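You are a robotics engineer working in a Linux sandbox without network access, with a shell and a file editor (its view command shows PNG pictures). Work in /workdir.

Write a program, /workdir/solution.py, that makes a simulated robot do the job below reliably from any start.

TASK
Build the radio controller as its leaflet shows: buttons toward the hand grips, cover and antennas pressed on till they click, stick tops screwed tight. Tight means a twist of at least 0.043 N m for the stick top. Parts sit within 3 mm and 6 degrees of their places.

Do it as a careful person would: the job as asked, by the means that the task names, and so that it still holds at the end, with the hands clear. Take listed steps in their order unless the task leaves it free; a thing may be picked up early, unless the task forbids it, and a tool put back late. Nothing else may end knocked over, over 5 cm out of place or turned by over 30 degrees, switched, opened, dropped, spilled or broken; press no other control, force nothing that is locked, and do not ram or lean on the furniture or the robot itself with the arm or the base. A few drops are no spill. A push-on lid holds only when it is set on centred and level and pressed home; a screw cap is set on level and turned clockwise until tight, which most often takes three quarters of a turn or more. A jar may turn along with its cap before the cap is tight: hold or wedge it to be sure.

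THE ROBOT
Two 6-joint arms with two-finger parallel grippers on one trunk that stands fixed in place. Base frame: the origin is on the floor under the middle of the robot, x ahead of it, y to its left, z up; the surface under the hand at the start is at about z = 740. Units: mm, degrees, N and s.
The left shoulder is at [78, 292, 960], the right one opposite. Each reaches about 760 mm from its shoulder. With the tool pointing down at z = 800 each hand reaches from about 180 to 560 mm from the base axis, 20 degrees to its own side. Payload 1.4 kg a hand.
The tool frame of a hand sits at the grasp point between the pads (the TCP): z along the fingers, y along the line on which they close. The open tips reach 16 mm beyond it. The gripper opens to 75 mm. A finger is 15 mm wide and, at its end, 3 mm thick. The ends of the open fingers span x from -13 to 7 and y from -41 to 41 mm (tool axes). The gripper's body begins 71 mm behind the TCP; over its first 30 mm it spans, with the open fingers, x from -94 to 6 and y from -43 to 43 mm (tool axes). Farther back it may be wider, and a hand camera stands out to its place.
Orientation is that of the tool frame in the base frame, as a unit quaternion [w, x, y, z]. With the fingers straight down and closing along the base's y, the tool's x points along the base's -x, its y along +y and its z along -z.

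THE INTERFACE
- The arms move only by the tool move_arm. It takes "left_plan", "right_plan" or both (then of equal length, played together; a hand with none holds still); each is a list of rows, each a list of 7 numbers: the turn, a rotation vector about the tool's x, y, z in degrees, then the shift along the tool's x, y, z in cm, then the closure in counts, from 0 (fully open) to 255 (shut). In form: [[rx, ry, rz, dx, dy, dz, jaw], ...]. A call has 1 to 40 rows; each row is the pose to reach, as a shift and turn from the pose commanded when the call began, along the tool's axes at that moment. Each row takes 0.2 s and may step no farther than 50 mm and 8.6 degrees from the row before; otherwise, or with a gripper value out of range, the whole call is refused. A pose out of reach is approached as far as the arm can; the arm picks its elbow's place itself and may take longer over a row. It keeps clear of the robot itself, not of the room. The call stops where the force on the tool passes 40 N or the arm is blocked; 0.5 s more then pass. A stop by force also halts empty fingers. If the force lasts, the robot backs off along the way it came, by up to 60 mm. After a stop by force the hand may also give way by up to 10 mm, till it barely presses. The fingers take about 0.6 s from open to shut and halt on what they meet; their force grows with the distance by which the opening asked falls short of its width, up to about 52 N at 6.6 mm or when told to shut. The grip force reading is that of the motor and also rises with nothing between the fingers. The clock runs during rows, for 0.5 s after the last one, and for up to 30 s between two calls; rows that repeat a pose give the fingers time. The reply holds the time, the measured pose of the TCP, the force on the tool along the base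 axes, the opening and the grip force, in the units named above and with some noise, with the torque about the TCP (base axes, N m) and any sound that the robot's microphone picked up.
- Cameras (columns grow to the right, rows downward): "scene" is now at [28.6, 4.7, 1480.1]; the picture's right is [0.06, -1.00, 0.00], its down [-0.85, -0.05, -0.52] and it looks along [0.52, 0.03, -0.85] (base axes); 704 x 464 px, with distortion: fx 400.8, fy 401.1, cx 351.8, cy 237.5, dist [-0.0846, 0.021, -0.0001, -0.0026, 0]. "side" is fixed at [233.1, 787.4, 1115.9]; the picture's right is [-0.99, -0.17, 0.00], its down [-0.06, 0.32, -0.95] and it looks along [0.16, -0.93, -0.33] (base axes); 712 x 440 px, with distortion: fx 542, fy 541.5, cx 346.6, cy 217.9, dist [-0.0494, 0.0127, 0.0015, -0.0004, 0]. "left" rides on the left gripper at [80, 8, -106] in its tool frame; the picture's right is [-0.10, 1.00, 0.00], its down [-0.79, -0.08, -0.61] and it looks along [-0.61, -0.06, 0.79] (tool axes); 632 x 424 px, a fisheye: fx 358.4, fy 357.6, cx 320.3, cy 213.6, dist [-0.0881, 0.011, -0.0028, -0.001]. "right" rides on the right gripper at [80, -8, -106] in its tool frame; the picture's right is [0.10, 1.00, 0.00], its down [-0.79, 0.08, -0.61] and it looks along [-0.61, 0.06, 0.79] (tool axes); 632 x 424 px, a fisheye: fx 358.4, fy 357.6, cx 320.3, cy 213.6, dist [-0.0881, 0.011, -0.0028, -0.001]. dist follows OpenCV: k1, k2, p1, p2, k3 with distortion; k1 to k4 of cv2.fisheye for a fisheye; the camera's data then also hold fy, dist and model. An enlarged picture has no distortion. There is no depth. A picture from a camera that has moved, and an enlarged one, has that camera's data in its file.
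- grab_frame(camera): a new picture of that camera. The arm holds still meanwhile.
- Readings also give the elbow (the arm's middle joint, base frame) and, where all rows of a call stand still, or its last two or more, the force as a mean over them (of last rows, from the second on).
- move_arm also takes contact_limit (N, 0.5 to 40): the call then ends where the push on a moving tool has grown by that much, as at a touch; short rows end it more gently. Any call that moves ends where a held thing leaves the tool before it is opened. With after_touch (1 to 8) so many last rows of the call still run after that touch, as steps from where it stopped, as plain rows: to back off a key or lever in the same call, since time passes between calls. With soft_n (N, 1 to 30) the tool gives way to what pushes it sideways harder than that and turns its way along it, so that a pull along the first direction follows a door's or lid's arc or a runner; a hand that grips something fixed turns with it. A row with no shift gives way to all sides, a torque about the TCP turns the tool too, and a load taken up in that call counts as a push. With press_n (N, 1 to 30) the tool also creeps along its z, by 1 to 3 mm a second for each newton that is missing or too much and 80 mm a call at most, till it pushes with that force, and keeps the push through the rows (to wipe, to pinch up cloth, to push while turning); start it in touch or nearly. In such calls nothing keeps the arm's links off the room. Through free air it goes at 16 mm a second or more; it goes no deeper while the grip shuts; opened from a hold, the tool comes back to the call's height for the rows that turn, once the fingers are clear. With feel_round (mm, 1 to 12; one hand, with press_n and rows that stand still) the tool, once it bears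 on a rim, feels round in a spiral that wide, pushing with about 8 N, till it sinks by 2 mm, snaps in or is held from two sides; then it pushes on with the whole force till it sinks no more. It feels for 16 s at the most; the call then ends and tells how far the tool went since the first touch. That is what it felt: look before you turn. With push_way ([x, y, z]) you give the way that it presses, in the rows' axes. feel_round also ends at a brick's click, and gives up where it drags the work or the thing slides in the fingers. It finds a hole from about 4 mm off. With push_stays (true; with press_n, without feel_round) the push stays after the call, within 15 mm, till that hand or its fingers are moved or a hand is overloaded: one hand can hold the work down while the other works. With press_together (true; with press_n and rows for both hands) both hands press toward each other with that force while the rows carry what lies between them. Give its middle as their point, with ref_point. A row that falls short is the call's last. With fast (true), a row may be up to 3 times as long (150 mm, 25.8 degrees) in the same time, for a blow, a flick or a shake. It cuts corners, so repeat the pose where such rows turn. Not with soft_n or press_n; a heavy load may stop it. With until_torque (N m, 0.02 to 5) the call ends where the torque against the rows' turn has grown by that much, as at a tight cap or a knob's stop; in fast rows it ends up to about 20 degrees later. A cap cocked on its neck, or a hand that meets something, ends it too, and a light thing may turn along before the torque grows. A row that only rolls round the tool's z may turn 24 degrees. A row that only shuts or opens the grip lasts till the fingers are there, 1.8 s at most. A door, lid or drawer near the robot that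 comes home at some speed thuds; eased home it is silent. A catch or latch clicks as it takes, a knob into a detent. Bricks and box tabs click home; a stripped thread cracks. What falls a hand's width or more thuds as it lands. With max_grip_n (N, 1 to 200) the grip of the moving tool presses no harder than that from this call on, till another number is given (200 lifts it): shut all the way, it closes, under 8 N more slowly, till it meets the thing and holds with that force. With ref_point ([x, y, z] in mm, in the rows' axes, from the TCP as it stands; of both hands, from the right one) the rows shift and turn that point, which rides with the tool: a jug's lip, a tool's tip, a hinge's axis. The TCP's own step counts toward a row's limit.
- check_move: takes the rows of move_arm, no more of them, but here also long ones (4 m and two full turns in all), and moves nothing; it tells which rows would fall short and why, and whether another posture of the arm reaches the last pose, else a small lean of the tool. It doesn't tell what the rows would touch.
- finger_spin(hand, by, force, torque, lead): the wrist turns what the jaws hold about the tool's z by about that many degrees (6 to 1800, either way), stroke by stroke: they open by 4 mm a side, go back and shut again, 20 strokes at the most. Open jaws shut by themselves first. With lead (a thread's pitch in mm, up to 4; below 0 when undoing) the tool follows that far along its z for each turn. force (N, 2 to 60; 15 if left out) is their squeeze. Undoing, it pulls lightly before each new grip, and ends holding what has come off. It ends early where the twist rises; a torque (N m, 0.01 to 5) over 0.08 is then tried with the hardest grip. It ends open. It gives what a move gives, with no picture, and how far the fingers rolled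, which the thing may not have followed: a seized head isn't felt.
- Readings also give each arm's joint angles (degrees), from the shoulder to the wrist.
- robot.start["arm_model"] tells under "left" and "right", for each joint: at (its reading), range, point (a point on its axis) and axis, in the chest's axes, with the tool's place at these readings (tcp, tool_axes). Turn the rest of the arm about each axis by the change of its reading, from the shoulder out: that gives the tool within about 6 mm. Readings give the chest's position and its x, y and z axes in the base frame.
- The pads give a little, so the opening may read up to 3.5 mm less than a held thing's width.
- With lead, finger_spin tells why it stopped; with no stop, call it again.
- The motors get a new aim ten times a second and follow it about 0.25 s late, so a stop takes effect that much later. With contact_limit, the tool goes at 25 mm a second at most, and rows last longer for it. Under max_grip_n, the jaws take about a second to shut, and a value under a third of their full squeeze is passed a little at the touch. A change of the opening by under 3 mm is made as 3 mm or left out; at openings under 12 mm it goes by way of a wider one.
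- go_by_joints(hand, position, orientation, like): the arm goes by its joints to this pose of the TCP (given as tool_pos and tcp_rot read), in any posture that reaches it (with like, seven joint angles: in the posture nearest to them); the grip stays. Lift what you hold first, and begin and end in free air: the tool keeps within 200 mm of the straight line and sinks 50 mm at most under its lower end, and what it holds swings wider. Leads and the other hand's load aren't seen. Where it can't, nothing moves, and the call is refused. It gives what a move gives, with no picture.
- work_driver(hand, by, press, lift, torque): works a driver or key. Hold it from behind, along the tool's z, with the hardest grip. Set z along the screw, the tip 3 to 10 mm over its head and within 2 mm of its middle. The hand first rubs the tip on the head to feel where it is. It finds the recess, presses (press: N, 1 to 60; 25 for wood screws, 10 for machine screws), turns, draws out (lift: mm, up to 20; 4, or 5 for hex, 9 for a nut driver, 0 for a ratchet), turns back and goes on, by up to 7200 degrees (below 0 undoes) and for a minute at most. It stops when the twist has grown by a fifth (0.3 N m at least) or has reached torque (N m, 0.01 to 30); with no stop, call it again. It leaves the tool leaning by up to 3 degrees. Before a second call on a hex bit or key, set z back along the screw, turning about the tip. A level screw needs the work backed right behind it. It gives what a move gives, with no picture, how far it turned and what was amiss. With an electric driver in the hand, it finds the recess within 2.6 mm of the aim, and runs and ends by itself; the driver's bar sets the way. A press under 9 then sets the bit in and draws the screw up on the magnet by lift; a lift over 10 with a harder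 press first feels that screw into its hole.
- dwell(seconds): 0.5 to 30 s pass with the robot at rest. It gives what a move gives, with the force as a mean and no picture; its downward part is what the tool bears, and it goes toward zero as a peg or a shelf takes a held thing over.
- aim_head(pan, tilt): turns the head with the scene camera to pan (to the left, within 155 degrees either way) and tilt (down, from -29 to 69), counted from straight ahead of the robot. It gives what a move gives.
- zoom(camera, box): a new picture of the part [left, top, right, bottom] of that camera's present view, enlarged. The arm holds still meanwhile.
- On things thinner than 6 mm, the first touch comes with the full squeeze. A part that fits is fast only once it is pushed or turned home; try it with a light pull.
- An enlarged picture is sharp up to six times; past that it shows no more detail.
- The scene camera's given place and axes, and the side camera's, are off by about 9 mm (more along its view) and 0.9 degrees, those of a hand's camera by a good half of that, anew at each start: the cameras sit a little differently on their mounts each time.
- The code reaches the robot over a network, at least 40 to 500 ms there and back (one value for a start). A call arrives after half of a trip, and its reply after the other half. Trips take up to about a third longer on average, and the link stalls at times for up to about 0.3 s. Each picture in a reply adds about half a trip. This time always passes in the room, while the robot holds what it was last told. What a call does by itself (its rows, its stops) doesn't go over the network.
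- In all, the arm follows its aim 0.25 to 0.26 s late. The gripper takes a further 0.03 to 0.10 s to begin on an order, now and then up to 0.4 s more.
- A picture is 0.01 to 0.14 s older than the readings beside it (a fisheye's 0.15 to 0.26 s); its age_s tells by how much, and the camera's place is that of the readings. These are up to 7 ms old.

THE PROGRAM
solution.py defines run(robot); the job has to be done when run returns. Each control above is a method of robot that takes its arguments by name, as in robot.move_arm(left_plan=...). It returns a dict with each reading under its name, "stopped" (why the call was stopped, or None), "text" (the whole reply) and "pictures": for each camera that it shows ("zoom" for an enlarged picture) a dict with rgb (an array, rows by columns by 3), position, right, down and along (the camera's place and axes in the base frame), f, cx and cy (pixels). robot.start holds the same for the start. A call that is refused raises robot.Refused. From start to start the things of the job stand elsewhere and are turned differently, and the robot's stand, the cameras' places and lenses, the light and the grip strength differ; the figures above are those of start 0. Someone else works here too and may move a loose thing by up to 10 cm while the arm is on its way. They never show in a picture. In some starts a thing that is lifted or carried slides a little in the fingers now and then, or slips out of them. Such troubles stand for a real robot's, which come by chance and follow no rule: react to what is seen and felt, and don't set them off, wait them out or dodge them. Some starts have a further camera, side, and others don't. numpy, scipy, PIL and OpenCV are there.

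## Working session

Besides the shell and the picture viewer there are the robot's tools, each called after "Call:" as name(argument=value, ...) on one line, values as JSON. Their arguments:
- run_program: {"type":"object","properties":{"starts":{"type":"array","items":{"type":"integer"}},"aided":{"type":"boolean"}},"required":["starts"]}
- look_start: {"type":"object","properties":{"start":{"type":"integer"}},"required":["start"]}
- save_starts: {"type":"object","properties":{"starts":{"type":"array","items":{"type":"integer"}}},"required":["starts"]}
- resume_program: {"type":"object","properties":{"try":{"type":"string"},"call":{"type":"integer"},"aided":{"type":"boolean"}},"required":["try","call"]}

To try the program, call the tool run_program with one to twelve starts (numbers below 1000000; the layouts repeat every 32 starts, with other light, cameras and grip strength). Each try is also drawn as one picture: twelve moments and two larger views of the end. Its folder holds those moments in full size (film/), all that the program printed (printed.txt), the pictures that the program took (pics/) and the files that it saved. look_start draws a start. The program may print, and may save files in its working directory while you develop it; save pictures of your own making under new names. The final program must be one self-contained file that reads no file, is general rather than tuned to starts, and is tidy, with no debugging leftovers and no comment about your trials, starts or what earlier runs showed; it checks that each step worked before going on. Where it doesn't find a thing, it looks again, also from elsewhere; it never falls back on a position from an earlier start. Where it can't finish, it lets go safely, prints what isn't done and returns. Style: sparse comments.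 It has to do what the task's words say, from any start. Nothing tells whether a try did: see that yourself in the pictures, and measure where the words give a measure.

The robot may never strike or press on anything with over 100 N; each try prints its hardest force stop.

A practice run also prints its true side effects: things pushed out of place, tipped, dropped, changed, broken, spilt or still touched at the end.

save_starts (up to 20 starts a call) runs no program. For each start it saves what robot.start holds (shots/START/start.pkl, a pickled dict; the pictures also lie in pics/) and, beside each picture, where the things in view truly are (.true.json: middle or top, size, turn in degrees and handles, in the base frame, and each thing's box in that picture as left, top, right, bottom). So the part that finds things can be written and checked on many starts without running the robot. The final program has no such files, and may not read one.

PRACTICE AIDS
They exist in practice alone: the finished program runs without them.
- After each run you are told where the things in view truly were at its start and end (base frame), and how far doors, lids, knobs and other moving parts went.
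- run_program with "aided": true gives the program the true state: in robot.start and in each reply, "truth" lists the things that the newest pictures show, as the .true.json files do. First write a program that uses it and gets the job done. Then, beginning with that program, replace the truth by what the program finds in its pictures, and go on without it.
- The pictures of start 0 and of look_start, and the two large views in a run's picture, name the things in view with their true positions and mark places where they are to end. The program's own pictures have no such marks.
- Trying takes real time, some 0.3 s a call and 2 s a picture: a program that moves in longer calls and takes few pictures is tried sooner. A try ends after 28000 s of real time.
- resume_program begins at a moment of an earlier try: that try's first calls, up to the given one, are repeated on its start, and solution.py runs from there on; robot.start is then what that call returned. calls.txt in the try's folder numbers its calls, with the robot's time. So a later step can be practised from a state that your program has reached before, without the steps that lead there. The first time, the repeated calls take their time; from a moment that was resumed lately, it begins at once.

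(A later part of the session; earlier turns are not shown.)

Call:
run_program(starts=[0,3,4,5,6,9,10,11,14,15,16,17], aided=true)

```text
start 0: the program ran to its end; ended at 955 s after 514 calls; force stops 0; side effects: none; picture: runs/017_start0/film.png
truly, at the start (base frame, mm): controller shell middle [408.0, 98.0, 752.0], turned -43.0 degrees; red stick gimbal middle [551.0, 103.0, 762.0], turned -38.0 degrees; blue stick gimbal middle [468.0, 183.0, 762.0], turned -127.0 degrees; yellow controller battery middle [575.0, -44.0, 750.0], turned -7.0 degrees; orange radio module middle [612.0, -120.0, 753.0], turned 82.0 degrees; stick top middle [521.0, -103.0, 749.0], turned 122.0 degrees; stick top middle [280.0, 57.0, 749.0], turned -152.0 degrees; white face cover middle [401.0, -92.0, 747.0], turned -47.0 degrees; black rod antenna middle [613.0, 14.0, 790.0], turned -36.0 degrees; black rod antenna middle [657.0, -18.0, 790.0], turned -36.0 degrees; radio controller leaflet middle [599.0, 308.0, 873.0], turned -52.0 degrees; brass thumb nut middle [232.0, 458.0, 746.0], turned -45.0 degrees; brass thumb nut middle [278.0, 504.0, 746.0], turned -45.0 degrees; antenna peg strip middle [635.0, -2.0, 748.0], turned -36.0 degrees
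truly, at the end (base frame, mm): controller shell middle [408.0, 99.0, 752.0], turned -44.0 degrees; red stick gimbal middle [377.0, 133.0, 767.0], turned 45.0 degrees; blue stick gimbal middle [443.0, 69.0, 767.0], turned -45.0 degrees; yellow controller battery middle [411.0, 101.0, 755.0], turned -44.0 degrees; orange radio module middle [440.0, 132.0, 758.0], turned 136.0 degrees; stick top middle [443.0, 69.0, 790.0], turned 137.0 degrees; stick top middle [377.0, 133.0, 790.0], turned -121.0 degrees; white face cover middle [410.0, 101.0, 763.0], turned -44.0 degrees; black rod antenna middle [401.0, 169.0, 798.0], turned -50.0 degrees; black rod antenna middle [479.0, 94.0, 798.0], turned -51.0 degrees; brass thumb nut middle [232.0, 458.0, 746.0], turned -45.0 degrees; brass thumb nut middle [278.0, 504.0, 746.0], turned -45.0 degrees; red dust cap middle [331.0, 557.0, 747.0], turned -45.0 degrees; orange cell grid middle [151.0, 554.0, 744.0], turned -45.0 degrees; radio controller leaflet middle [599.0, 308.0, 873.0], turned -52.0 degrees; blue contact board middle [228.0, 631.0, 744.0], turned -45.0 degrees
radio module: the radio module does not go home
antenna by the blue stick: the antenna is not where it was
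The controller is built.

start 3: the program ran to its end; ended at 247 s after 245 calls; force stops 0; side effects: rc cover is still touched; picture: runs/017_start3/film.png
truly, at the start (base frame, mm): controller shell middle [312.0, 99.0, 752.0], turned 83.0 degrees; red stick gimbal middle [243.0, 298.0, 762.0], turned -163.0 degrees; blue stick gimbal middle [419.0, 216.0, 762.0], turned 36.0 degrees; yellow controller battery middle [561.0, -88.0, 750.0], turned -100.0 degrees; orange radio module middle [386.0, -73.0, 753.0], turned -152.0 degrees; stick top middle [481.0, -71.0, 749.0], turned -149.0 degrees; stick top middle [510.0, 138.0, 749.0], turned 44.0 degrees; white face cover middle [470.0, -184.0, 747.0], turned -52.0 degrees; black rod antenna middle [468.0, 14.0, 790.0], turned -42.0 degrees; black rod antenna middle [508.0, -23.0, 790.0], turned -42.0 degrees; radio controller leaflet middle [641.0, 248.0, 873.0], turned -44.0 degrees; antenna peg strip middle [488.0, -5.0, 748.0], turned -42.0 degrees; brass thumb nut middle [196.0, 494.0, 746.0], turned -45.0 degrees; brass thumb nut middle [242.0, 540.0, 746.0], turned -45.0 degrees; red dust cap middle [295.0, 593.0, 747.0], turned -45.0 degrees
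truly, at the end (base frame, mm): controller shell middle [320.0, 133.0, 752.0], turned 86.0 degrees; red stick gimbal middle [313.0, 81.0, 774.0], turned 176.0 degrees; blue stick gimbal middle [320.0, 180.0, 767.0], turned 176.0 degrees; yellow controller battery middle [317.0, 134.0, 755.0], turned -94.0 degrees; orange radio module middle [274.0, 137.0, 758.0], turned 86.0 degrees; stick top middle [481.0, -71.0, 749.0], turned -149.0 degrees; stick top middle [510.0, 138.0, 749.0], turned 44.0 degrees; white face cover middle [454.0, -192.0, 862.0], turned -52.0 degrees; black rod antenna middle [468.0, 14.0, 790.0], turned -42.0 degrees; black rod antenna middle [508.0, -23.0, 790.0], turned -42.0 degrees; antenna peg strip middle [488.0, -5.0, 748.0], turned -42.0 degrees; brass thumb nut middle [196.0, 494.0, 746.0], turned -45.0 degrees; brass thumb nut middle [242.0, 540.0, 746.0], turned -45.0 degrees; red dust cap middle [295.0, 593.0, 747.0], turned -45.0 degrees; orange cell grid middle [115.0, 589.0, 744.0], turned -45.0 degrees; blue contact board middle [193.0, 667.0, 744.0], turned -45.0 degrees
battery: the battery does not go home
battery: the left arm stopped: stopped in row 5 (left hand): the held thing left the tool; the commanded pose is now the measured one
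cover: the right arm has no clear way
cover: the right arm has no clear way
cover: the right arm has no clear way
cover: the right arm has no clear way
cover: the right arm has no clear way
cover: the right arm has no clear way
cover: the right arm has no clear way
cover: the right arm has no clear way
cover: the right arm has no clear way
cover: the right arm has no clear way
Stopped: too many tries
Not done: cover, top of the red stick, top of the blue stick, antenna by the red stick, antenna by the blue stick

start 4: the program ran to its end; ended at 892 s after 508 calls; force stops 0; side effects: none; picture: runs/017_start4/film.png
truly, at the start (base frame, mm): controller shell middle [382.0, 143.0, 752.0], turned 99.0 degrees; red stick gimbal middle [220.0, 202.0, 762.0], turned 139.0 degrees; blue stick gimbal middle [240.0, 348.0, 762.0], turned 24.0 degrees; yellow controller battery middle [617.0, 62.0, 750.0], turned -76.0 degrees; orange radio module middle [494.0, -56.0, 753.0], turned -50.0 degrees; stick top middle [478.0, -98.0, 749.0], turned 131.0 degrees; stick top middle [398.0, -77.0, 749.0], turned 74.0 degrees; white face cover middle [234.0, 63.0, 747.0], turned -35.0 degrees; black rod antenna middle [513.0, 28.0, 790.0], turned -36.0 degrees; black rod antenna middle [557.0, -3.0, 790.0], turned -36.0 degrees; radio controller leaflet middle [573.0, 330.0, 873.0], turned -47.0 degrees; antenna peg strip middle [535.0, 12.0, 748.0], turned -36.0 degrees; brass thumb nut middle [196.0, 494.0, 746.0], turned -45.0 degrees; brass thumb nut middle [242.0, 540.0, 746.0], turned -45.0 degrees; red dust cap middle [295.0, 593.0, 747.0], turned -45.0 degrees
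truly, at the end (base frame, mm): controller shell middle [382.0, 142.0, 752.0], turned 98.0 degrees; red stick gimbal middle [386.0, 96.0, 767.0], turned 7.0 degrees; blue stick gimbal middle [372.0, 187.0, 767.0], turned -173.0 degrees; yellow controller battery middle [379.0, 142.0, 755.0], turned -82.0 degrees; orange radio module middle [337.0, 135.0, 758.0], turned 98.0 degrees; stick top middle [372.0, 187.0, 790.0], turned -116.0 degrees; stick top middle [386.0, 96.0, 790.0], turned 110.0 degrees; white face cover middle [379.0, 142.0, 763.0], turned 99.0 degrees; black rod antenna middle [344.0, 82.0, 798.0], turned 93.0 degrees; black rod antenna middle [329.0, 189.0, 798.0], turned 47.0 degrees; brass thumb nut middle [196.0, 494.0, 746.0], turned -45.0 degrees; brass thumb nut middle [242.0, 540.0, 746.0], turned -45.0 degrees; red dust cap middle [295.0, 593.0, 747.0], turned -45.0 degrees; radio controller leaflet middle [573.0, 330.0, 873.0], turned -47.0 degrees; orange cell grid middle [115.0, 589.0, 744.0], turned -45.0 degrees; blue contact board middle [193.0, 667.0, 744.0], turned -45.0 degrees
battery: things have been moved
battery: things have been moved
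battery: the battery is not where it was
battery: the battery is not where it was
battery: the battery is not where it was
The controller is built.

start 5: the program ran to its end; ended at 157 s after 150 calls; force stops 0; side effects: none; picture: runs/017_start5/film.png
truly, at the start (base frame, mm): controller shell middle [450.0, 53.0, 752.0], turned -71.0 degrees; red stick gimbal middle [296.0, 251.0, 762.0], turned -101.0 degrees; blue stick gimbal middle [394.0, 245.0, 762.0], turned 172.0 degrees; yellow controller battery middle [297.0, 148.0, 750.0], turned -152.0 degrees; orange radio module middle [645.0, -201.0, 753.0], turned -122.0 degrees; stick top middle [689.0, -86.0, 749.0], turned 145.0 degrees; stick top middle [299.0, -27.0, 749.0], turned 71.0 degrees; white face cover middle [530.0, -157.0, 747.0], turned 145.0 degrees; black rod antenna middle [589.0, -9.0, 790.0], turned -54.0 degrees; black rod antenna middle [621.0, -53.0, 790.0], turned -54.0 degrees; brass thumb nut middle [267.0, 423.0, 746.0], turned -45.0 degrees; antenna peg strip middle [605.0, -31.0, 748.0], turned -54.0 degrees; brass thumb nut middle [313.0, 469.0, 746.0], turned -45.0 degrees; radio controller leaflet middle [702.0, 129.0, 873.0], turned -48.0 degrees
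truly, at the end (base frame, mm): controller shell middle [450.0, 53.0, 752.0], turned -71.0 degrees; red stick gimbal middle [438.0, 97.0, 767.0], turned 109.0 degrees; blue stick gimbal middle [468.0, 10.0, 767.0], turned 109.0 degrees; yellow controller battery middle [453.0, 53.0, 755.0], turned -71.0 degrees; orange radio module middle [721.0, -146.0, 753.0], turned -122.0 degrees; stick top middle [689.0, -86.0, 749.0], turned 145.0 degrees; stick top middle [299.0, -27.0, 749.0], turned 71.0 degrees; white face cover middle [530.0, -157.0, 747.0], turned 145.0 degrees; black rod antenna middle [589.0, -9.0, 790.0], turned -54.0 degrees; black rod antenna middle [621.0, -53.0, 790.0], turned -54.0 degrees; brass thumb nut middle [267.0, 423.0, 746.0], turned -45.0 degrees; brass thumb nut middle [313.0, 469.0, 746.0], turned -45.0 degrees; orange cell grid middle [186.0, 518.0, 744.0], turned -45.0 degrees; grey pack lid middle [327.0, 660.0, 748.0], turned -45.0 degrees
radio module: things have been moved
radio module: no way to move the module
radio module: no way to move the module
radio module: no way to move the module
radio module: no way to move the module
radio module: no way to move the module
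radio module: no way to move the module
radio module: no way to move the module
radio module: no way to move the module
radio module: no way to move the module
Stopped: too many tries
Not done: radio module, cover, top of the red stick, top of the blue stick, antenna by the red stick, antenna by the blue stick

start 6: the program ran to its end; ended at 930 s after 471 calls; force stops 0; side effects: none; picture: runs/017_start6/film.png
truly, at the start (base frame, mm): controller shell middle [465.0, 121.0, 752.0], turned 63.0 degrees; red stick gimbal middle [304.0, 313.0, 762.0], turned -127.0 degrees; blue stick gimbal middle [304.0, 193.0, 762.0], turned 18.0 degrees; yellow controller battery middle [543.0, -79.0, 750.0], turned -86.0 degrees; orange radio module middle [462.0, -128.0, 753.0], turned -37.0 degrees; stick top middle [369.0, 212.0, 749.0], turned 64.0 degrees; stick top middle [638.0, -156.0, 749.0], turned 10.0 degrees; white face cover middle [378.0, 4.0, 747.0], turned -47.0 degrees; black rod antenna middle [579.0, 49.0, 790.0], turned -68.0 degrees; black rod antenna middle [599.0, -1.0, 790.0], turned -68.0 degrees; antenna peg strip middle [589.0, 24.0, 748.0], turned -68.0 degrees; radio controller leaflet middle [614.0, 338.0, 873.0], turned -53.0 degrees; brass thumb nut middle [267.0, 494.0, 746.0], turned -45.0 degrees; brass thumb nut middle [313.0, 540.0, 746.0], turned -45.0 degrees
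truly, at the end (base frame, mm): controller shell middle [464.0, 121.0, 752.0], turned 62.0 degrees; red stick gimbal middle [440.0, 82.0, 767.0], turned -119.0 degrees; blue stick gimbal middle [483.0, 163.0, 767.0], turned 61.0 degrees; yellow controller battery middle [461.0, 122.0, 755.0], turned -118.0 degrees; orange radio module middle [424.0, 143.0, 758.0], turned 62.0 degrees; stick top middle [440.0, 82.0, 790.0], turned -100.0 degrees; stick top middle [483.0, 163.0, 790.0], turned 101.0 degrees; white face cover middle [462.0, 122.0, 763.0], turned 62.0 degrees; black rod antenna middle [398.0, 95.0, 798.0], turned 39.0 degrees; black rod antenna middle [449.0, 190.0, 798.0], turned 25.0 degrees; brass thumb nut middle [267.0, 494.0, 746.0], turned -45.0 degrees; brass thumb nut middle [313.0, 540.0, 746.0], turned -45.0 degrees; orange cell grid middle [186.0, 589.0, 744.0], turned -45.0 degrees; red dust cap middle [366.0, 593.0, 747.0], turned -45.0 degrees; radio controller leaflet middle [614.0, 338.0, 873.0], turned -53.0 degrees; blue contact board middle [263.0, 667.0, 744.0], turned -45.0 degrees
The controller is built.

start 9: the program ran to its end; ended at 930 s after 513 calls; force stops 0; side effects: none; picture: runs/017_start9/film.png
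truly, at the start (base frame, mm): controller shell middle [419.0, 230.0, 752.0], turned -145.0 degrees; red stick gimbal middle [245.0, 323.0, 762.0], turned 39.0 degrees; blue stick gimbal middle [292.0, 281.0, 762.0], turned 121.0 degrees; yellow controller battery middle [515.0, -11.0, 750.0], turned -62.0 degrees; orange radio module middle [594.0, 28.0, 753.0], turned 59.0 degrees; stick top middle [671.0, 181.0, 749.0], turned 148.0 degrees; stick top middle [227.0, 223.0, 749.0], turned 93.0 degrees; white face cover middle [348.0, 98.0, 747.0], turned -41.0 degrees; black rod antenna middle [514.0, 126.0, 790.0], turned -32.0 degrees; black rod antenna middle [560.0, 98.0, 790.0], turned -32.0 degrees; radio controller leaflet middle [571.0, 450.0, 873.0], turned -42.0 degrees; antenna peg strip middle [537.0, 112.0, 748.0], turned -32.0 degrees; brass thumb nut middle [232.0, 600.0, 746.0], turned -45.0 degrees; brass thumb nut middle [278.0, 646.0, 746.0], turned -45.0 degrees; red dust cap middle [331.0, 699.0, 747.0], turned -45.0 degrees
truly, at the end (base frame, mm): controller shell middle [418.0, 230.0, 752.0], turned -145.0 degrees; red stick gimbal middle [457.0, 254.0, 767.0], turned 124.0 degrees; blue stick gimbal middle [382.0, 202.0, 767.0], turned 34.0 degrees; yellow controller battery middle [420.0, 228.0, 755.0], turned 35.0 degrees; orange radio module middle [444.0, 193.0, 758.0], turned 35.0 degrees; stick top middle [457.0, 254.0, 790.0], turned -133.0 degrees; stick top middle [382.0, 202.0, 790.0], turned -51.0 degrees; white face cover middle [419.0, 228.0, 763.0], turned -145.0 degrees; black rod antenna middle [488.0, 224.0, 798.0], turned 138.0 degrees; black rod antenna middle [400.0, 162.0, 798.0], turned -43.0 degrees; brass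 thumb nut middle [232.0, 600.0, 746.0], turned -45.0 degrees; radio controller leaflet middle [571.0, 450.0, 873.0], turned -42.0 degrees; brass thumb nut middle [278.0, 646.0, 746.0], turned -45.0 degrees; red dust cap middle [331.0, 699.0, 747.0], turned -45.0 degrees; orange cell grid middle [150.0, 695.0, 744.0], turned -45.0 degrees; antenna peg strip middle [537.0, 112.0, 748.0], turned -32.0 degrees
blue gimbal: the left arm stopped: stopped in row 5 (left hand): the held thing left the tool; the commanded pose is now the measured one
radio module: things have been moved
cover: the left arm stopped: stopped in row 11 (left hand): the held thing left the tool; the commanded pose is now the measured one
top of the red stick: the left arm stopped: stopped in row 17 (left hand): the held thing left the tool; the commanded pose is now the measured one
The controller is built.

start 10: the program ran to its end; ended at 173 s after 198 calls; force stops 0; side effects: none; picture: runs/017_start10/film.png
truly, at the start (base frame, mm): controller shell middle [444.0, 68.0, 752.0], turned -39.0 degrees; red stick gimbal middle [324.0, 154.0, 762.0], turned 124.0 degrees; blue stick gimbal middle [381.0, 215.0, 762.0], turned 34.0 degrees; yellow controller battery middle [556.0, -25.0, 750.0], turned 34.0 degrees; orange radio module middle [498.0, -170.0, 753.0], turned -57.0 degrees; stick top middle [520.0, 143.0, 749.0], turned -168.0 degrees; stick top middle [393.0, -123.0, 749.0], turned 54.0 degrees; white face cover middle [271.0, 61.0, 747.0], turned -37.0 degrees; black rod antenna middle [630.0, 31.0, 790.0], turned -45.0 degrees; black rod antenna middle [668.0, -7.0, 790.0], turned -45.0 degrees; radio controller leaflet middle [618.0, 305.0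, 873.0], turned -32.0 degrees; brass thumb nut middle [232.0, 458.0, 746.0], turned -45.0 degrees; antenna peg strip middle [649.0, 12.0, 748.0], turned -45.0 degrees; brass thumb nut middle [278.0, 504.0, 746.0], turned -45.0 degrees
truly, at the end (base frame, mm): controller shell middle [444.0, 68.0, 752.0], turned -39.0 degrees; red stick gimbal middle [411.0, 99.0, 767.0], turned 51.0 degrees; blue stick gimbal middle [482.0, 42.0, 767.0], turned 51.0 degrees; yellow controller battery middle [446.0, 70.0, 758.0], turned -39.0 degrees; orange radio module middle [498.0, -170.0, 753.0], turned -57.0 degrees; stick top middle [520.0, 143.0, 749.0], turned -168.0 degrees; stick top middle [393.0, -123.0, 749.0], turned 54.0 degrees; white face cover middle [271.0, 61.0, 747.0], turned -37.0 degrees; black rod antenna middle [630.0, 31.0, 790.0], turned -45.0 degrees; black rod antenna middle [668.0, -7.0, 790.0], turned -45.0 degrees; brass thumb nut middle [232.0, 458.0, 746.0], turned -45.0 degrees; brass thumb nut middle [278.0, 504.0, 746.0], turned -45.0 degrees; red dust cap middle [331.0, 557.0, 747.0], turned -45.0 degrees; orange cell grid middle [150.0, 554.0, 744.0], turned -45.0 degrees; blue contact board middle [228.0, 632.0, 744.0], turned -45.0 degrees; radio controller leaflet middle [618.0, 305.0, 873.0], turned -32.0 degrees
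battery: things have been moved
battery: the battery is not in its seat
Stopped: the battery is not to be seen
Not done: battery, radio module, cover, top of the red stick, top of the blue stick, antenna by the red stick, antenna by the blue stick

start 11: the program ran to its end; ended at 794 s after 454 calls; force stops 0; side effects: none; picture: runs/017_start11/film.png
truly, at the start (base frame, mm): controller shell middle [427.0, 155.0, 752.0], turned -43.0 degrees; red stick gimbal middle [311.0, 334.0, 762.0], turned 44.0 degrees; blue stick gimbal middle [258.0, 157.0, 762.0], turned 30.0 degrees; yellow controller battery middle [512.0, 64.0, 750.0], turned 123.0 degrees; orange radio module middle [483.0, 238.0, 753.0], turned 139.0 degrees; stick top middle [593.0, -28.0, 749.0], turned 37.0 degrees; stick top middle [403.0, -61.0, 749.0], turned 64.0 degrees; white face cover middle [327.0, 47.0, 747.0], turned -52.0 degrees; black rod antenna middle [606.0, 55.0, 790.0], turned -39.0 degrees; black rod antenna middle [648.0, 21.0, 790.0], turned -39.0 degrees; radio controller leaflet middle [595.0, 387.0, 873.0], turned -35.0 degrees; brass thumb nut middle [232.0, 529.0, 746.0], turned -45.0 degrees; antenna peg strip middle [627.0, 38.0, 748.0], turned -39.0 degrees; brass thumb nut middle [278.0, 575.0, 746.0], turned -45.0 degrees
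truly, at the end (base frame, mm): controller shell middle [427.0, 155.0, 752.0], turned -43.0 degrees; red stick gimbal middle [395.0, 189.0, 767.0], turned -44.0 degrees; blue stick gimbal middle [463.0, 126.0, 767.0], turned 46.0 degrees; yellow controller battery middle [429.0, 158.0, 755.0], turned -43.0 degrees; orange radio module middle [458.0, 189.0, 758.0], turned 137.0 degrees; stick top middle [463.0, 126.0, 790.0], turned 53.0 degrees; stick top middle [395.0, 189.0, 790.0], turned -40.0 degrees; white face cover middle [429.0, 158.0, 763.0], turned -43.0 degrees; black rod antenna middle [419.0, 226.0, 798.0], turned -53.0 degrees; black rod antenna middle [498.0, 152.0, 798.0], turned -54.0 degrees; brass thumb nut middle [232.0, 529.0, 746.0], turned -45.0 degrees; brass thumb nut middle [278.0, 575.0, 746.0], turned -45.0 degrees; radio controller leaflet middle [595.0, 387.0, 873.0], turned -35.0 degrees; red dust cap middle [331.0, 628.0, 747.0], turned -45.0 degrees; orange cell grid middle [150.0, 624.0, 744.0], turned -45.0 degrees; blue contact board middle [228.0, 702.0, 744.0], turned -45.0 degrees
The controller is built.

start 14: the program ran to its end; ended at 435 s after 347 calls; force stops 0; side effects: none; picture: runs/017_start14/film.png
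truly, at the start (base frame, mm): controller shell middle [491.0, 23.0, 752.0], turned -47.0 degrees; red stick gimbal middle [290.0, 138.0, 762.0], turned -140.0 degrees; blue stick gimbal middle [371.0, 127.0, 762.0], turned 132.0 degrees; yellow controller battery middle [339.0, 74.0, 750.0], turned 33.0 degrees; orange radio module middle [663.0, -149.0, 753.0], turned 36.0 degrees; stick top middle [437.0, -141.0, 749.0], turned 97.0 degrees; stick top middle [483.0, -137.0, 749.0], turned 22.0 degrees; white face cover middle [353.0, -51.0, 747.0], turned -34.0 degrees; black rod antenna middle [594.0, -55.0, 790.0], turned -62.0 degrees; black rod antenna middle [619.0, -103.0, 790.0], turned -62.0 degrees; radio controller leaflet middle [596.0, 258.0, 873.0], turned -60.0 degrees; antenna peg strip middle [607.0, -79.0, 748.0], turned -62.0 degrees; brass thumb nut middle [267.0, 423.0, 746.0], turned -45.0 degrees; brass thumb nut middle [313.0, 469.0, 746.0], turned -45.0 degrees
truly, at the end (base frame, mm): controller shell middle [510.0, 10.0, 752.0], turned -49.0 degrees; red stick gimbal middle [465.0, 110.0, 769.0], turned -48.0 degrees; blue stick gimbal middle [542.0, -23.0, 767.0], turned 131.0 degrees; orange radio module middle [544.0, 40.0, 758.0], turned 131.0 degrees; stick top middle [437.0, -141.0, 749.0], turned 97.0 degrees; stick top middle [475.0, 41.0, 754.0], turned -133.0 degrees; white face cover middle [512.0, 12.0, 763.0], turned -49.0 degrees; black rod antenna middle [596.0, -57.0, 790.0], turned -61.0 degrees; black rod antenna middle [622.0, -105.0, 790.0], turned -62.0 degrees; brass thumb nut middle [267.0, 423.0, 746.0], turned -45.0 degrees; brass thumb nut middle [313.0, 469.0, 746.0], turned -45.0 degrees; orange cell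 grid middle [186.0, 518.0, 744.0], turned -45.0 degrees; red dust cap middle [366.0, 522.0, 747.0], turned -45.0 degrees; blue contact board middle [264.0, 596.0, 744.0], turned -45.0 degrees; radio controller leaflet middle [596.0, 258.0, 873.0], turned -60.0 degrees; grey pack lid middle [327.0, 660.0, 748.0], turned -45.0 degrees
battery: the shell is not where it was
top of the red stick: the top of the red stick is not in its seat
Stopped: the top is not to be seen
Not done: top of the red stick, top of the blue stick, antenna by the red stick, antenna by the blue stick

start 15: the program ran to its end; ended at 15 s after 37 calls; force stops 0; side effects: none; picture: runs/017_start15/film.png
truly, at the start (base frame, mm): controller shell middle [391.0, 100.0, 752.0], turned -38.0 degrees; red stick gimbal middle [363.0, 323.0, 762.0], turned -4.0 degrees; blue stick gimbal middle [293.0, 224.0, 762.0], turned 145.0 degrees; yellow controller battery middle [443.0, -144.0, 750.0], turned -138.0 degrees; orange radio module middle [636.0, 69.0, 753.0], turned 17.0 degrees; stick top middle [538.0, 45.0, 749.0], turned 135.0 degrees; stick top middle [562.0, -130.0, 749.0], turned -116.0 degrees; white face cover middle [308.0, -24.0, 747.0], turned -49.0 degrees; black rod antenna middle [492.0, -28.0, 790.0], turned -68.0 degrees; black rod antenna middle [512.0, -78.0, 790.0], turned -68.0 degrees; antenna peg strip middle [502.0, -53.0, 748.0], turned -68.0 degrees; radio controller leaflet middle [606.0, 315.0, 873.0], turned -45.0 degrees; brass thumb nut middle [197.0, 494.0, 746.0], turned -45.0 degrees
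truly, at the end (base frame, mm): controller shell middle [391.0, 100.0, 752.0], turned -38.0 degrees; red stick gimbal middle [363.0, 323.0, 762.0], turned -4.0 degrees; blue stick gimbal middle [293.0, 224.0, 762.0], turned 145.0 degrees; yellow controller battery middle [443.0, -144.0, 750.0], turned -138.0 degrees; orange radio module middle [636.0, 69.0, 753.0], turned 17.0 degrees; stick top middle [538.0, 45.0, 749.0], turned 135.0 degrees; stick top middle [562.0, -130.0, 749.0], turned -116.0 degrees; white face cover middle [308.0, -24.0, 747.0], turned -49.0 degrees; black rod antenna middle [492.0, -28.0, 790.0], turned -68.0 degrees; black rod antenna middle [512.0, -78.0, 790.0], turned -68.0 degrees; brass thumb nut middle [197.0, 494.0, 746.0], turned -45.0 degrees; brass thumb nut middle [243.0, 540.0, 746.0], turned -45.0 degrees; red dust cap middle [296.0, 593.0, 747.0], turned -45.0 degrees; orange cell grid middle [115.0, 589.0, 744.0], turned -45.0 degrees; radio controller leaflet middle [606.0, 315.0, 873.0], turned -45.0 degrees; antenna peg strip middle [502.0, -53.0, 748.0], turned -68.0 degrees
red gimbal: the right arm has no clear way
red gimbal: the right arm has no clear way
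red gimbal: the right arm has no clear way
red gimbal: the right arm has no clear way
red gimbal: the right arm has no clear way
red gimbal: the right arm has no clear way
red gimbal: the right arm has no clear way
red gimbal: the right arm has no clear way
red gimbal: the right arm has no clear way
red gimbal: the right arm has no clear way
Stopped: too many tries
Not done: red gimbal, blue gimbal, battery, radio module, cover, top of the red stick, top of the blue stick, antenna by the red stick, antenna by the blue stick

start 16: the program ran to its end; ended at 879 s after 455 calls; force stops 0; side effects: none; picture: runs/017_start16/film.png
truly, at the start (base frame, mm): controller shell middle [399.0, 141.0, 752.0], turned -156.0 degrees; red stick gimbal middle [292.0, 476.0, 762.0], turned -48.0 degrees; blue stick gimbal middle [232.0, 301.0, 762.0], turned -131.0 degrees; yellow controller battery middle [535.0, 82.0, 750.0], turned 101.0 degrees; orange radio module middle [419.0, -122.0, 753.0], turned -50.0 degrees; stick top middle [248.0, 235.0, 749.0], turned -73.0 degrees; stick top middle [488.0, -164.0, 749.0], turned 99.0 degrees; white face cover middle [287.0, 37.0, 747.0], turned -52.0 degrees; black rod antenna middle [471.0, 16.0, 790.0], turned -77.0 degrees; black rod antenna middle [483.0, -37.0, 790.0], turned -77.0 degrees; antenna peg strip middle [477.0, -10.0, 748.0], turned -77.0 degrees; radio controller leaflet middle [570.0, 307.0, 873.0], turned -49.0 degrees; brass thumb nut middle [161.0, 529.0, 746.0], turned -45.0 degrees; brass thumb nut middle [207.0, 575.0, 746.0], turned -45.0 degrees
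truly, at the end (base frame, mm): controller shell middle [399.0, 142.0, 752.0], turned -157.0 degrees; red stick gimbal middle [443.0, 158.0, 767.0], turned -158.0 degrees; blue stick gimbal middle [358.0, 122.0, 767.0], turned 112.0 degrees; yellow controller battery middle [400.0, 140.0, 755.0], turned -157.0 degrees; orange radio module middle [417.0, 100.0, 758.0], turned 23.0 degrees; stick top middle [443.0, 158.0, 790.0], turned 159.0 degrees; stick top middle [358.0, 122.0, 790.0], turned 121.0 degrees; white face cover middle [401.0, 140.0, 763.0], turned -157.0 degrees; black rod antenna middle [467.0, 121.0, 798.0], turned 80.0 degrees; black rod antenna middle [368.0, 79.0, 798.0], turned -69.0 degrees; brass thumb nut middle [161.0, 529.0, 746.0], turned -45.0 degrees; brass thumb nut middle [207.0, 575.0, 746.0], turned -45.0 degrees; radio controller leaflet middle [570.0, 307.0, 873.0], turned -49.0 degrees; red dust cap middle [260.0, 628.0, 747.0], turned -45.0 degrees; antenna peg strip middle [477.0, -11.0, 748.0], turned -77.0 degrees; orange cell grid middle [80.0, 624.0, 744.0], turned -45.0 degrees
cover: things have been moved
The controller is built.

start 17: the program ran to its end; ended at 805 s after 420 calls; force stops 0; side effects: none; picture: runs/017_start17/film.png
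truly, at the start (base frame, mm): controller shell middle [432.0, 164.0, 752.0], turned 120.0 degrees; red stick gimbal middle [407.0, 335.0, 762.0], turned -75.0 degrees; blue stick gimbal middle [209.0, 270.0, 762.0], turned -30.0 degrees; yellow controller battery middle [479.0, -139.0, 750.0], turned -135.0 degrees; orange radio module middle [574.0, 117.0, 753.0], turned 12.0 degrees; stick top middle [247.0, 158.0, 749.0], turned 53.0 degrees; stick top middle [268.0, 108.0, 749.0], turned 64.0 degrees; white face cover middle [362.0, 5.0, 747.0], turned 143.0 degrees; black rod antenna middle [521.0, 42.0, 790.0], turned -76.0 degrees; black rod antenna middle [534.0, -10.0, 790.0], turned -76.0 degrees; brass thumb nut middle [232.0, 529.0, 746.0], turned -45.0 degrees; antenna peg strip middle [527.0, 16.0, 748.0], turned -76.0 degrees; brass thumb nut middle [278.0, 575.0, 746.0], turned -45.0 degrees; radio controller leaflet middle [608.0, 382.0, 873.0], turned -55.0 degrees; red dust cap middle [331.0, 628.0, 747.0], turned -45.0 degrees; orange cell grid middle [150.0, 624.0, 744.0], turned -45.0 degrees
truly, at the end (base frame, mm): controller shell middle [432.0, 164.0, 752.0], turned 118.0 degrees; red stick gimbal middle [451.0, 122.0, 767.0], turned 27.0 degrees; blue stick gimbal middle [408.0, 203.0, 767.0], turned 27.0 degrees; yellow controller battery middle [429.0, 163.0, 755.0], turned -62.0 degrees; orange radio module middle [392.0, 143.0, 758.0], turned -62.0 degrees; stick top middle [408.0, 203.0, 790.0], turned -71.0 degrees; stick top middle [451.0, 122.0, 790.0], turned 31.0 degrees; white face cover middle [429.0, 163.0, 763.0], turned 118.0 degrees; black rod antenna middle [417.0, 95.0, 798.0], turned -63.0 degrees; black rod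 antenna middle [366.0, 190.0, 798.0], turned -168.0 degrees; brass thumb nut middle [232.0, 529.0, 746.0], turned -45.0 degrees; brass thumb nut middle [278.0, 575.0, 746.0], turned -45.0 degrees; red dust cap middle [331.0, 628.0, 747.0], turned -45.0 degrees; radio controller leaflet middle [608.0, 382.0, 873.0], turned -55.0 degrees; orange cell grid middle [150.0, 624.0, 744.0], turned -45.0 degrees; blue contact board middle [228.0, 702.0, 744.0], turned -45.0 degrees
red gimbal: things have been moved
The controller is built.
```

```bash
cd /workdir/runs; for s in 3 10 14; do echo == $s; grep 'PLAN\|TROUBLE\|RESULT\|STROKES\|NOTE\|held\|seen \[' 017_start$s/log.txt | grep -v "as a mean" | cut -c1-200 | awk '!s[substr($0,index($0," "))]++' | head -40; done
```

```text
== 3
[34] PLAN red left 0 40 True 0.11666666666666667 0.8668069254557775
[46] held [-0.1   0.02  0.18  0.   -0.16  0.12] 39.0
[56] seen [-0.33 -0.24 -0.31 -0.01  0.22 -0.05]
[61] RESULT red [-0.38 -0.33 -0.21 -0.11  0.03  0.17]
[61] PLAN blue left 0 40 True 0.11666666666666667 0.8668069254557775
[71] held [0.39 0.05 1.14 0.08 0.42 0.34] 38.9
[82] seen [-0.03  0.34  0.23 -0.03 -0.1   0.02]
[87] RESULT blue [-0.28 -0.01 -0.09  0.04  0.01  0.41]
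[87] PLAN battery right 36 30 False 0.8118735697825674 0.7567953886189752
[98] held [ 1.08  0.1   0.33  0.07 -0.4  -0.1 ] 28.8
[103] PLAN battery right 0 46 True 0.11144444444444446 0.9347199571397827
[115] held [-0.    0.05  1.32  0.01 -0.05 -0.03] 45.0
[126] seen [-6.91  3.01 10.77  0.07 -0.27  0.05]
[135] seen [-5.22  3.31 10.94 -0.03 -0.66  0.02]
[144] seen [-5.86  2.7  11.02 -0.16 -0.65  0.14]
[153] seen [-9.8   4.15 10.86 -0.06 -0.11  0.01]
[153] TROUBLE the battery does not go home
[154] PLAN battery right 0 46 False 0 0.11144444444444446
[159] PLAN battery left 0 30 True 0.11144444444444446 0.9347199571397398
[169] NOTE move_arm ['stopped in row 5 (left hand): the held thing left the tool; the commanded pose is now the measured one']
[169] TROUBLE the left arm stopped: stopped in row 5 (left hand): the held thing left the tool; the commanded pose is now the measured one
[172] PLAN battery left 0 46 True 0.11144444732974461 0.9347199571397827
[182] held [ 0.65  0.    1.34 -0.16  0.14  0.04] 45.1
[193] seen [ 0.02  0.3   0.84  0.04 -0.14  0.25]
[198] RESULT battery [ 0.01  0.24 -0.21  0.02  0.09 -0.02]
[198] PLAN module left 0 14 True 0.143478985547977 0.16132746039496937
[208] held [-0.1  -0.01 -1.01 -0.3  -0.03  0.15] 13.0
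[219] seen [-0.23 -0.1  -0.14 -0.12  0.1   0.11]
[224] RESULT module [-0.26 -0.18 -0.   -0.46  0.28  0.52]
[224] PLAN cover right -24 58 False 0.3584209435022819 0.3552105822580519
[235] held [-0.62  0.11  0.87  0.19 -0.36 -0.08] 57.2
[235] TROUBLE the right arm has no clear way
[236] PLAN cover right -24 58 False 0 0.4172432207769501
[237] PLAN cover right -24 58 False 0 0.36584434913985936
[238] PLAN cover right -24 58 False 0 0.3658615882842503
[239] PLAN cover right -24 58 False 0 0.4184581937031544
[240] PLAN cover right -24 58 False 0 0.6040926416852392
[241] PLAN cover right -24 58 False 0 0.42399506034498075
[242] PLAN cover right -24 58 False 0 0.9172497293898376
[243] PLAN cover right -24 58 False 0 0.975696579213162
== 10
[33] PLAN red left 0 40 True 0.11666666666666667 0.8668069254556969
[45] held [-0.01  0.01  1.01 -0.06  0.32  0.12] 38.9
[55] seen [-0.38 -0.38  0.04 -0.12  0.3  -0.21]
[60] RESULT red [ 0.07 -0.12  0.11  0.21  0.36 -0.05]
[60] PLAN blue left 0 40 True 0.11666666666666667 0.8668069254557373
[70] held [-0.88 -0.   -0.58 -0.01  0.37  0.31] 38.9
[82] seen [ 0.22  0.31  0.19 -0.21  0.06 -0.01]
[87] RESULT blue [0.1  0.31 0.19 0.   0.26 0.16]
[87] PLAN battery left 30 30 True 0.5612073098438444 1.8663546723536406
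[93] TROUBLE things have been moved
[103] PLAN battery right 23 46 True 0.4087291235352864 2.433101939219156
[116] held [ 2.3  -0.03  1.48 -0.06  0.72 -0.05] 45.1
[128] seen [-0.08 -0.13  1.61 -0.21  0.1   0.02]
[133] RESULT battery [ 0.15  0.8   2.5   6.63 -0.43 -0.33]
[133] TROUBLE the battery is not in its seat
== 14
[34] PLAN red left 0 40 True 0.1337830657252565 0.8668069254557373
[45] held [ 0.01 -0.03  0.51 -0.04  0.37  0.01] 38.9
[54] seen [ 0.19  0.3  -0.17  0.11  0.07  0.1 ]
[59] RESULT red [0.02 0.21 0.09 0.1  0.2  0.2 ]
[59] PLAN blue right 16 40 True 0.24666695277428816 1.1499729721292384
[72] held [-2.02  0.03 -0.72  0.03 -0.49 -0.03] 38.9
[83] seen [ 1.56 -0.27 11.12 -0.   -0.59  0.09]
[93] seen [ 0.37 -0.36  1.97 -0.07 -0.33 -0.15]
[98] RESULT blue [ 0.05 -0.18 -0.01  0.02  0.45 -0.22]
[98] PLAN battery left 0 30 True 0.11144444444444446 0.9347199571397398
[109] held [-0.06 -0.01  0.17 -0.15 -0.03  0.12] 29.0
[113] TROUBLE the shell is not where it was
[118] PLAN battery left 0 30 True 0 0.9420268479946412
[130] seen [ 0.32  0.12  0.17 -0.07  0.12 -0.05]
[135] RESULT battery [ 0.21  0.25  0.13 -0.02 -0.08 -0.18]
[135] PLAN module right 36 14 False 0.8005939172244573 0.7804260338059394
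[147] held [ 1.14 -0.04  0.97 -0.06 -0.18 -0.09] 13.0
[152] PLAN module left -12 44 True 0.21800320837924786 0.6975238627597533
[164] held [-0.18 -0.03  0.76 -0.17  0.06  0.07] 42.9
[176] seen [ 0.33  0.12  0.49 -0.04  0.03  0.15]
[181] RESULT module [ 0.18  0.03  0.57  0.08 -0.03  0.07]
[181] PLAN cover left 16 58 True 0.1939816313623906 1.08027980216261
[193] held [ 1.77  0.03  0.64 -0.1   0.49 -0.27] 57.1
[205] seen [ 0.83  0.76  0.95 -0.04 -0.19  0.07]
[208] NOTE move_arm ['heard: snap']
[212] RESULT cover [ 0.13  0.06  0.29  0.08 -0.25 -0.06]
[212] PLAN top right -12 15 True 0.14717355168314109 0.16161825883533296
[224] held [-1.08 -0.08  0.7   0.1   0.34  0.03] 13.3
[236] seen [ 1.22  2.82 -7.95  0.87 -0.12  0.04]
[241] RESULT top [-0.  0.  0. -0.  0. -0.]
[241] TROUBLE the top of the red stick is not in its seat
```

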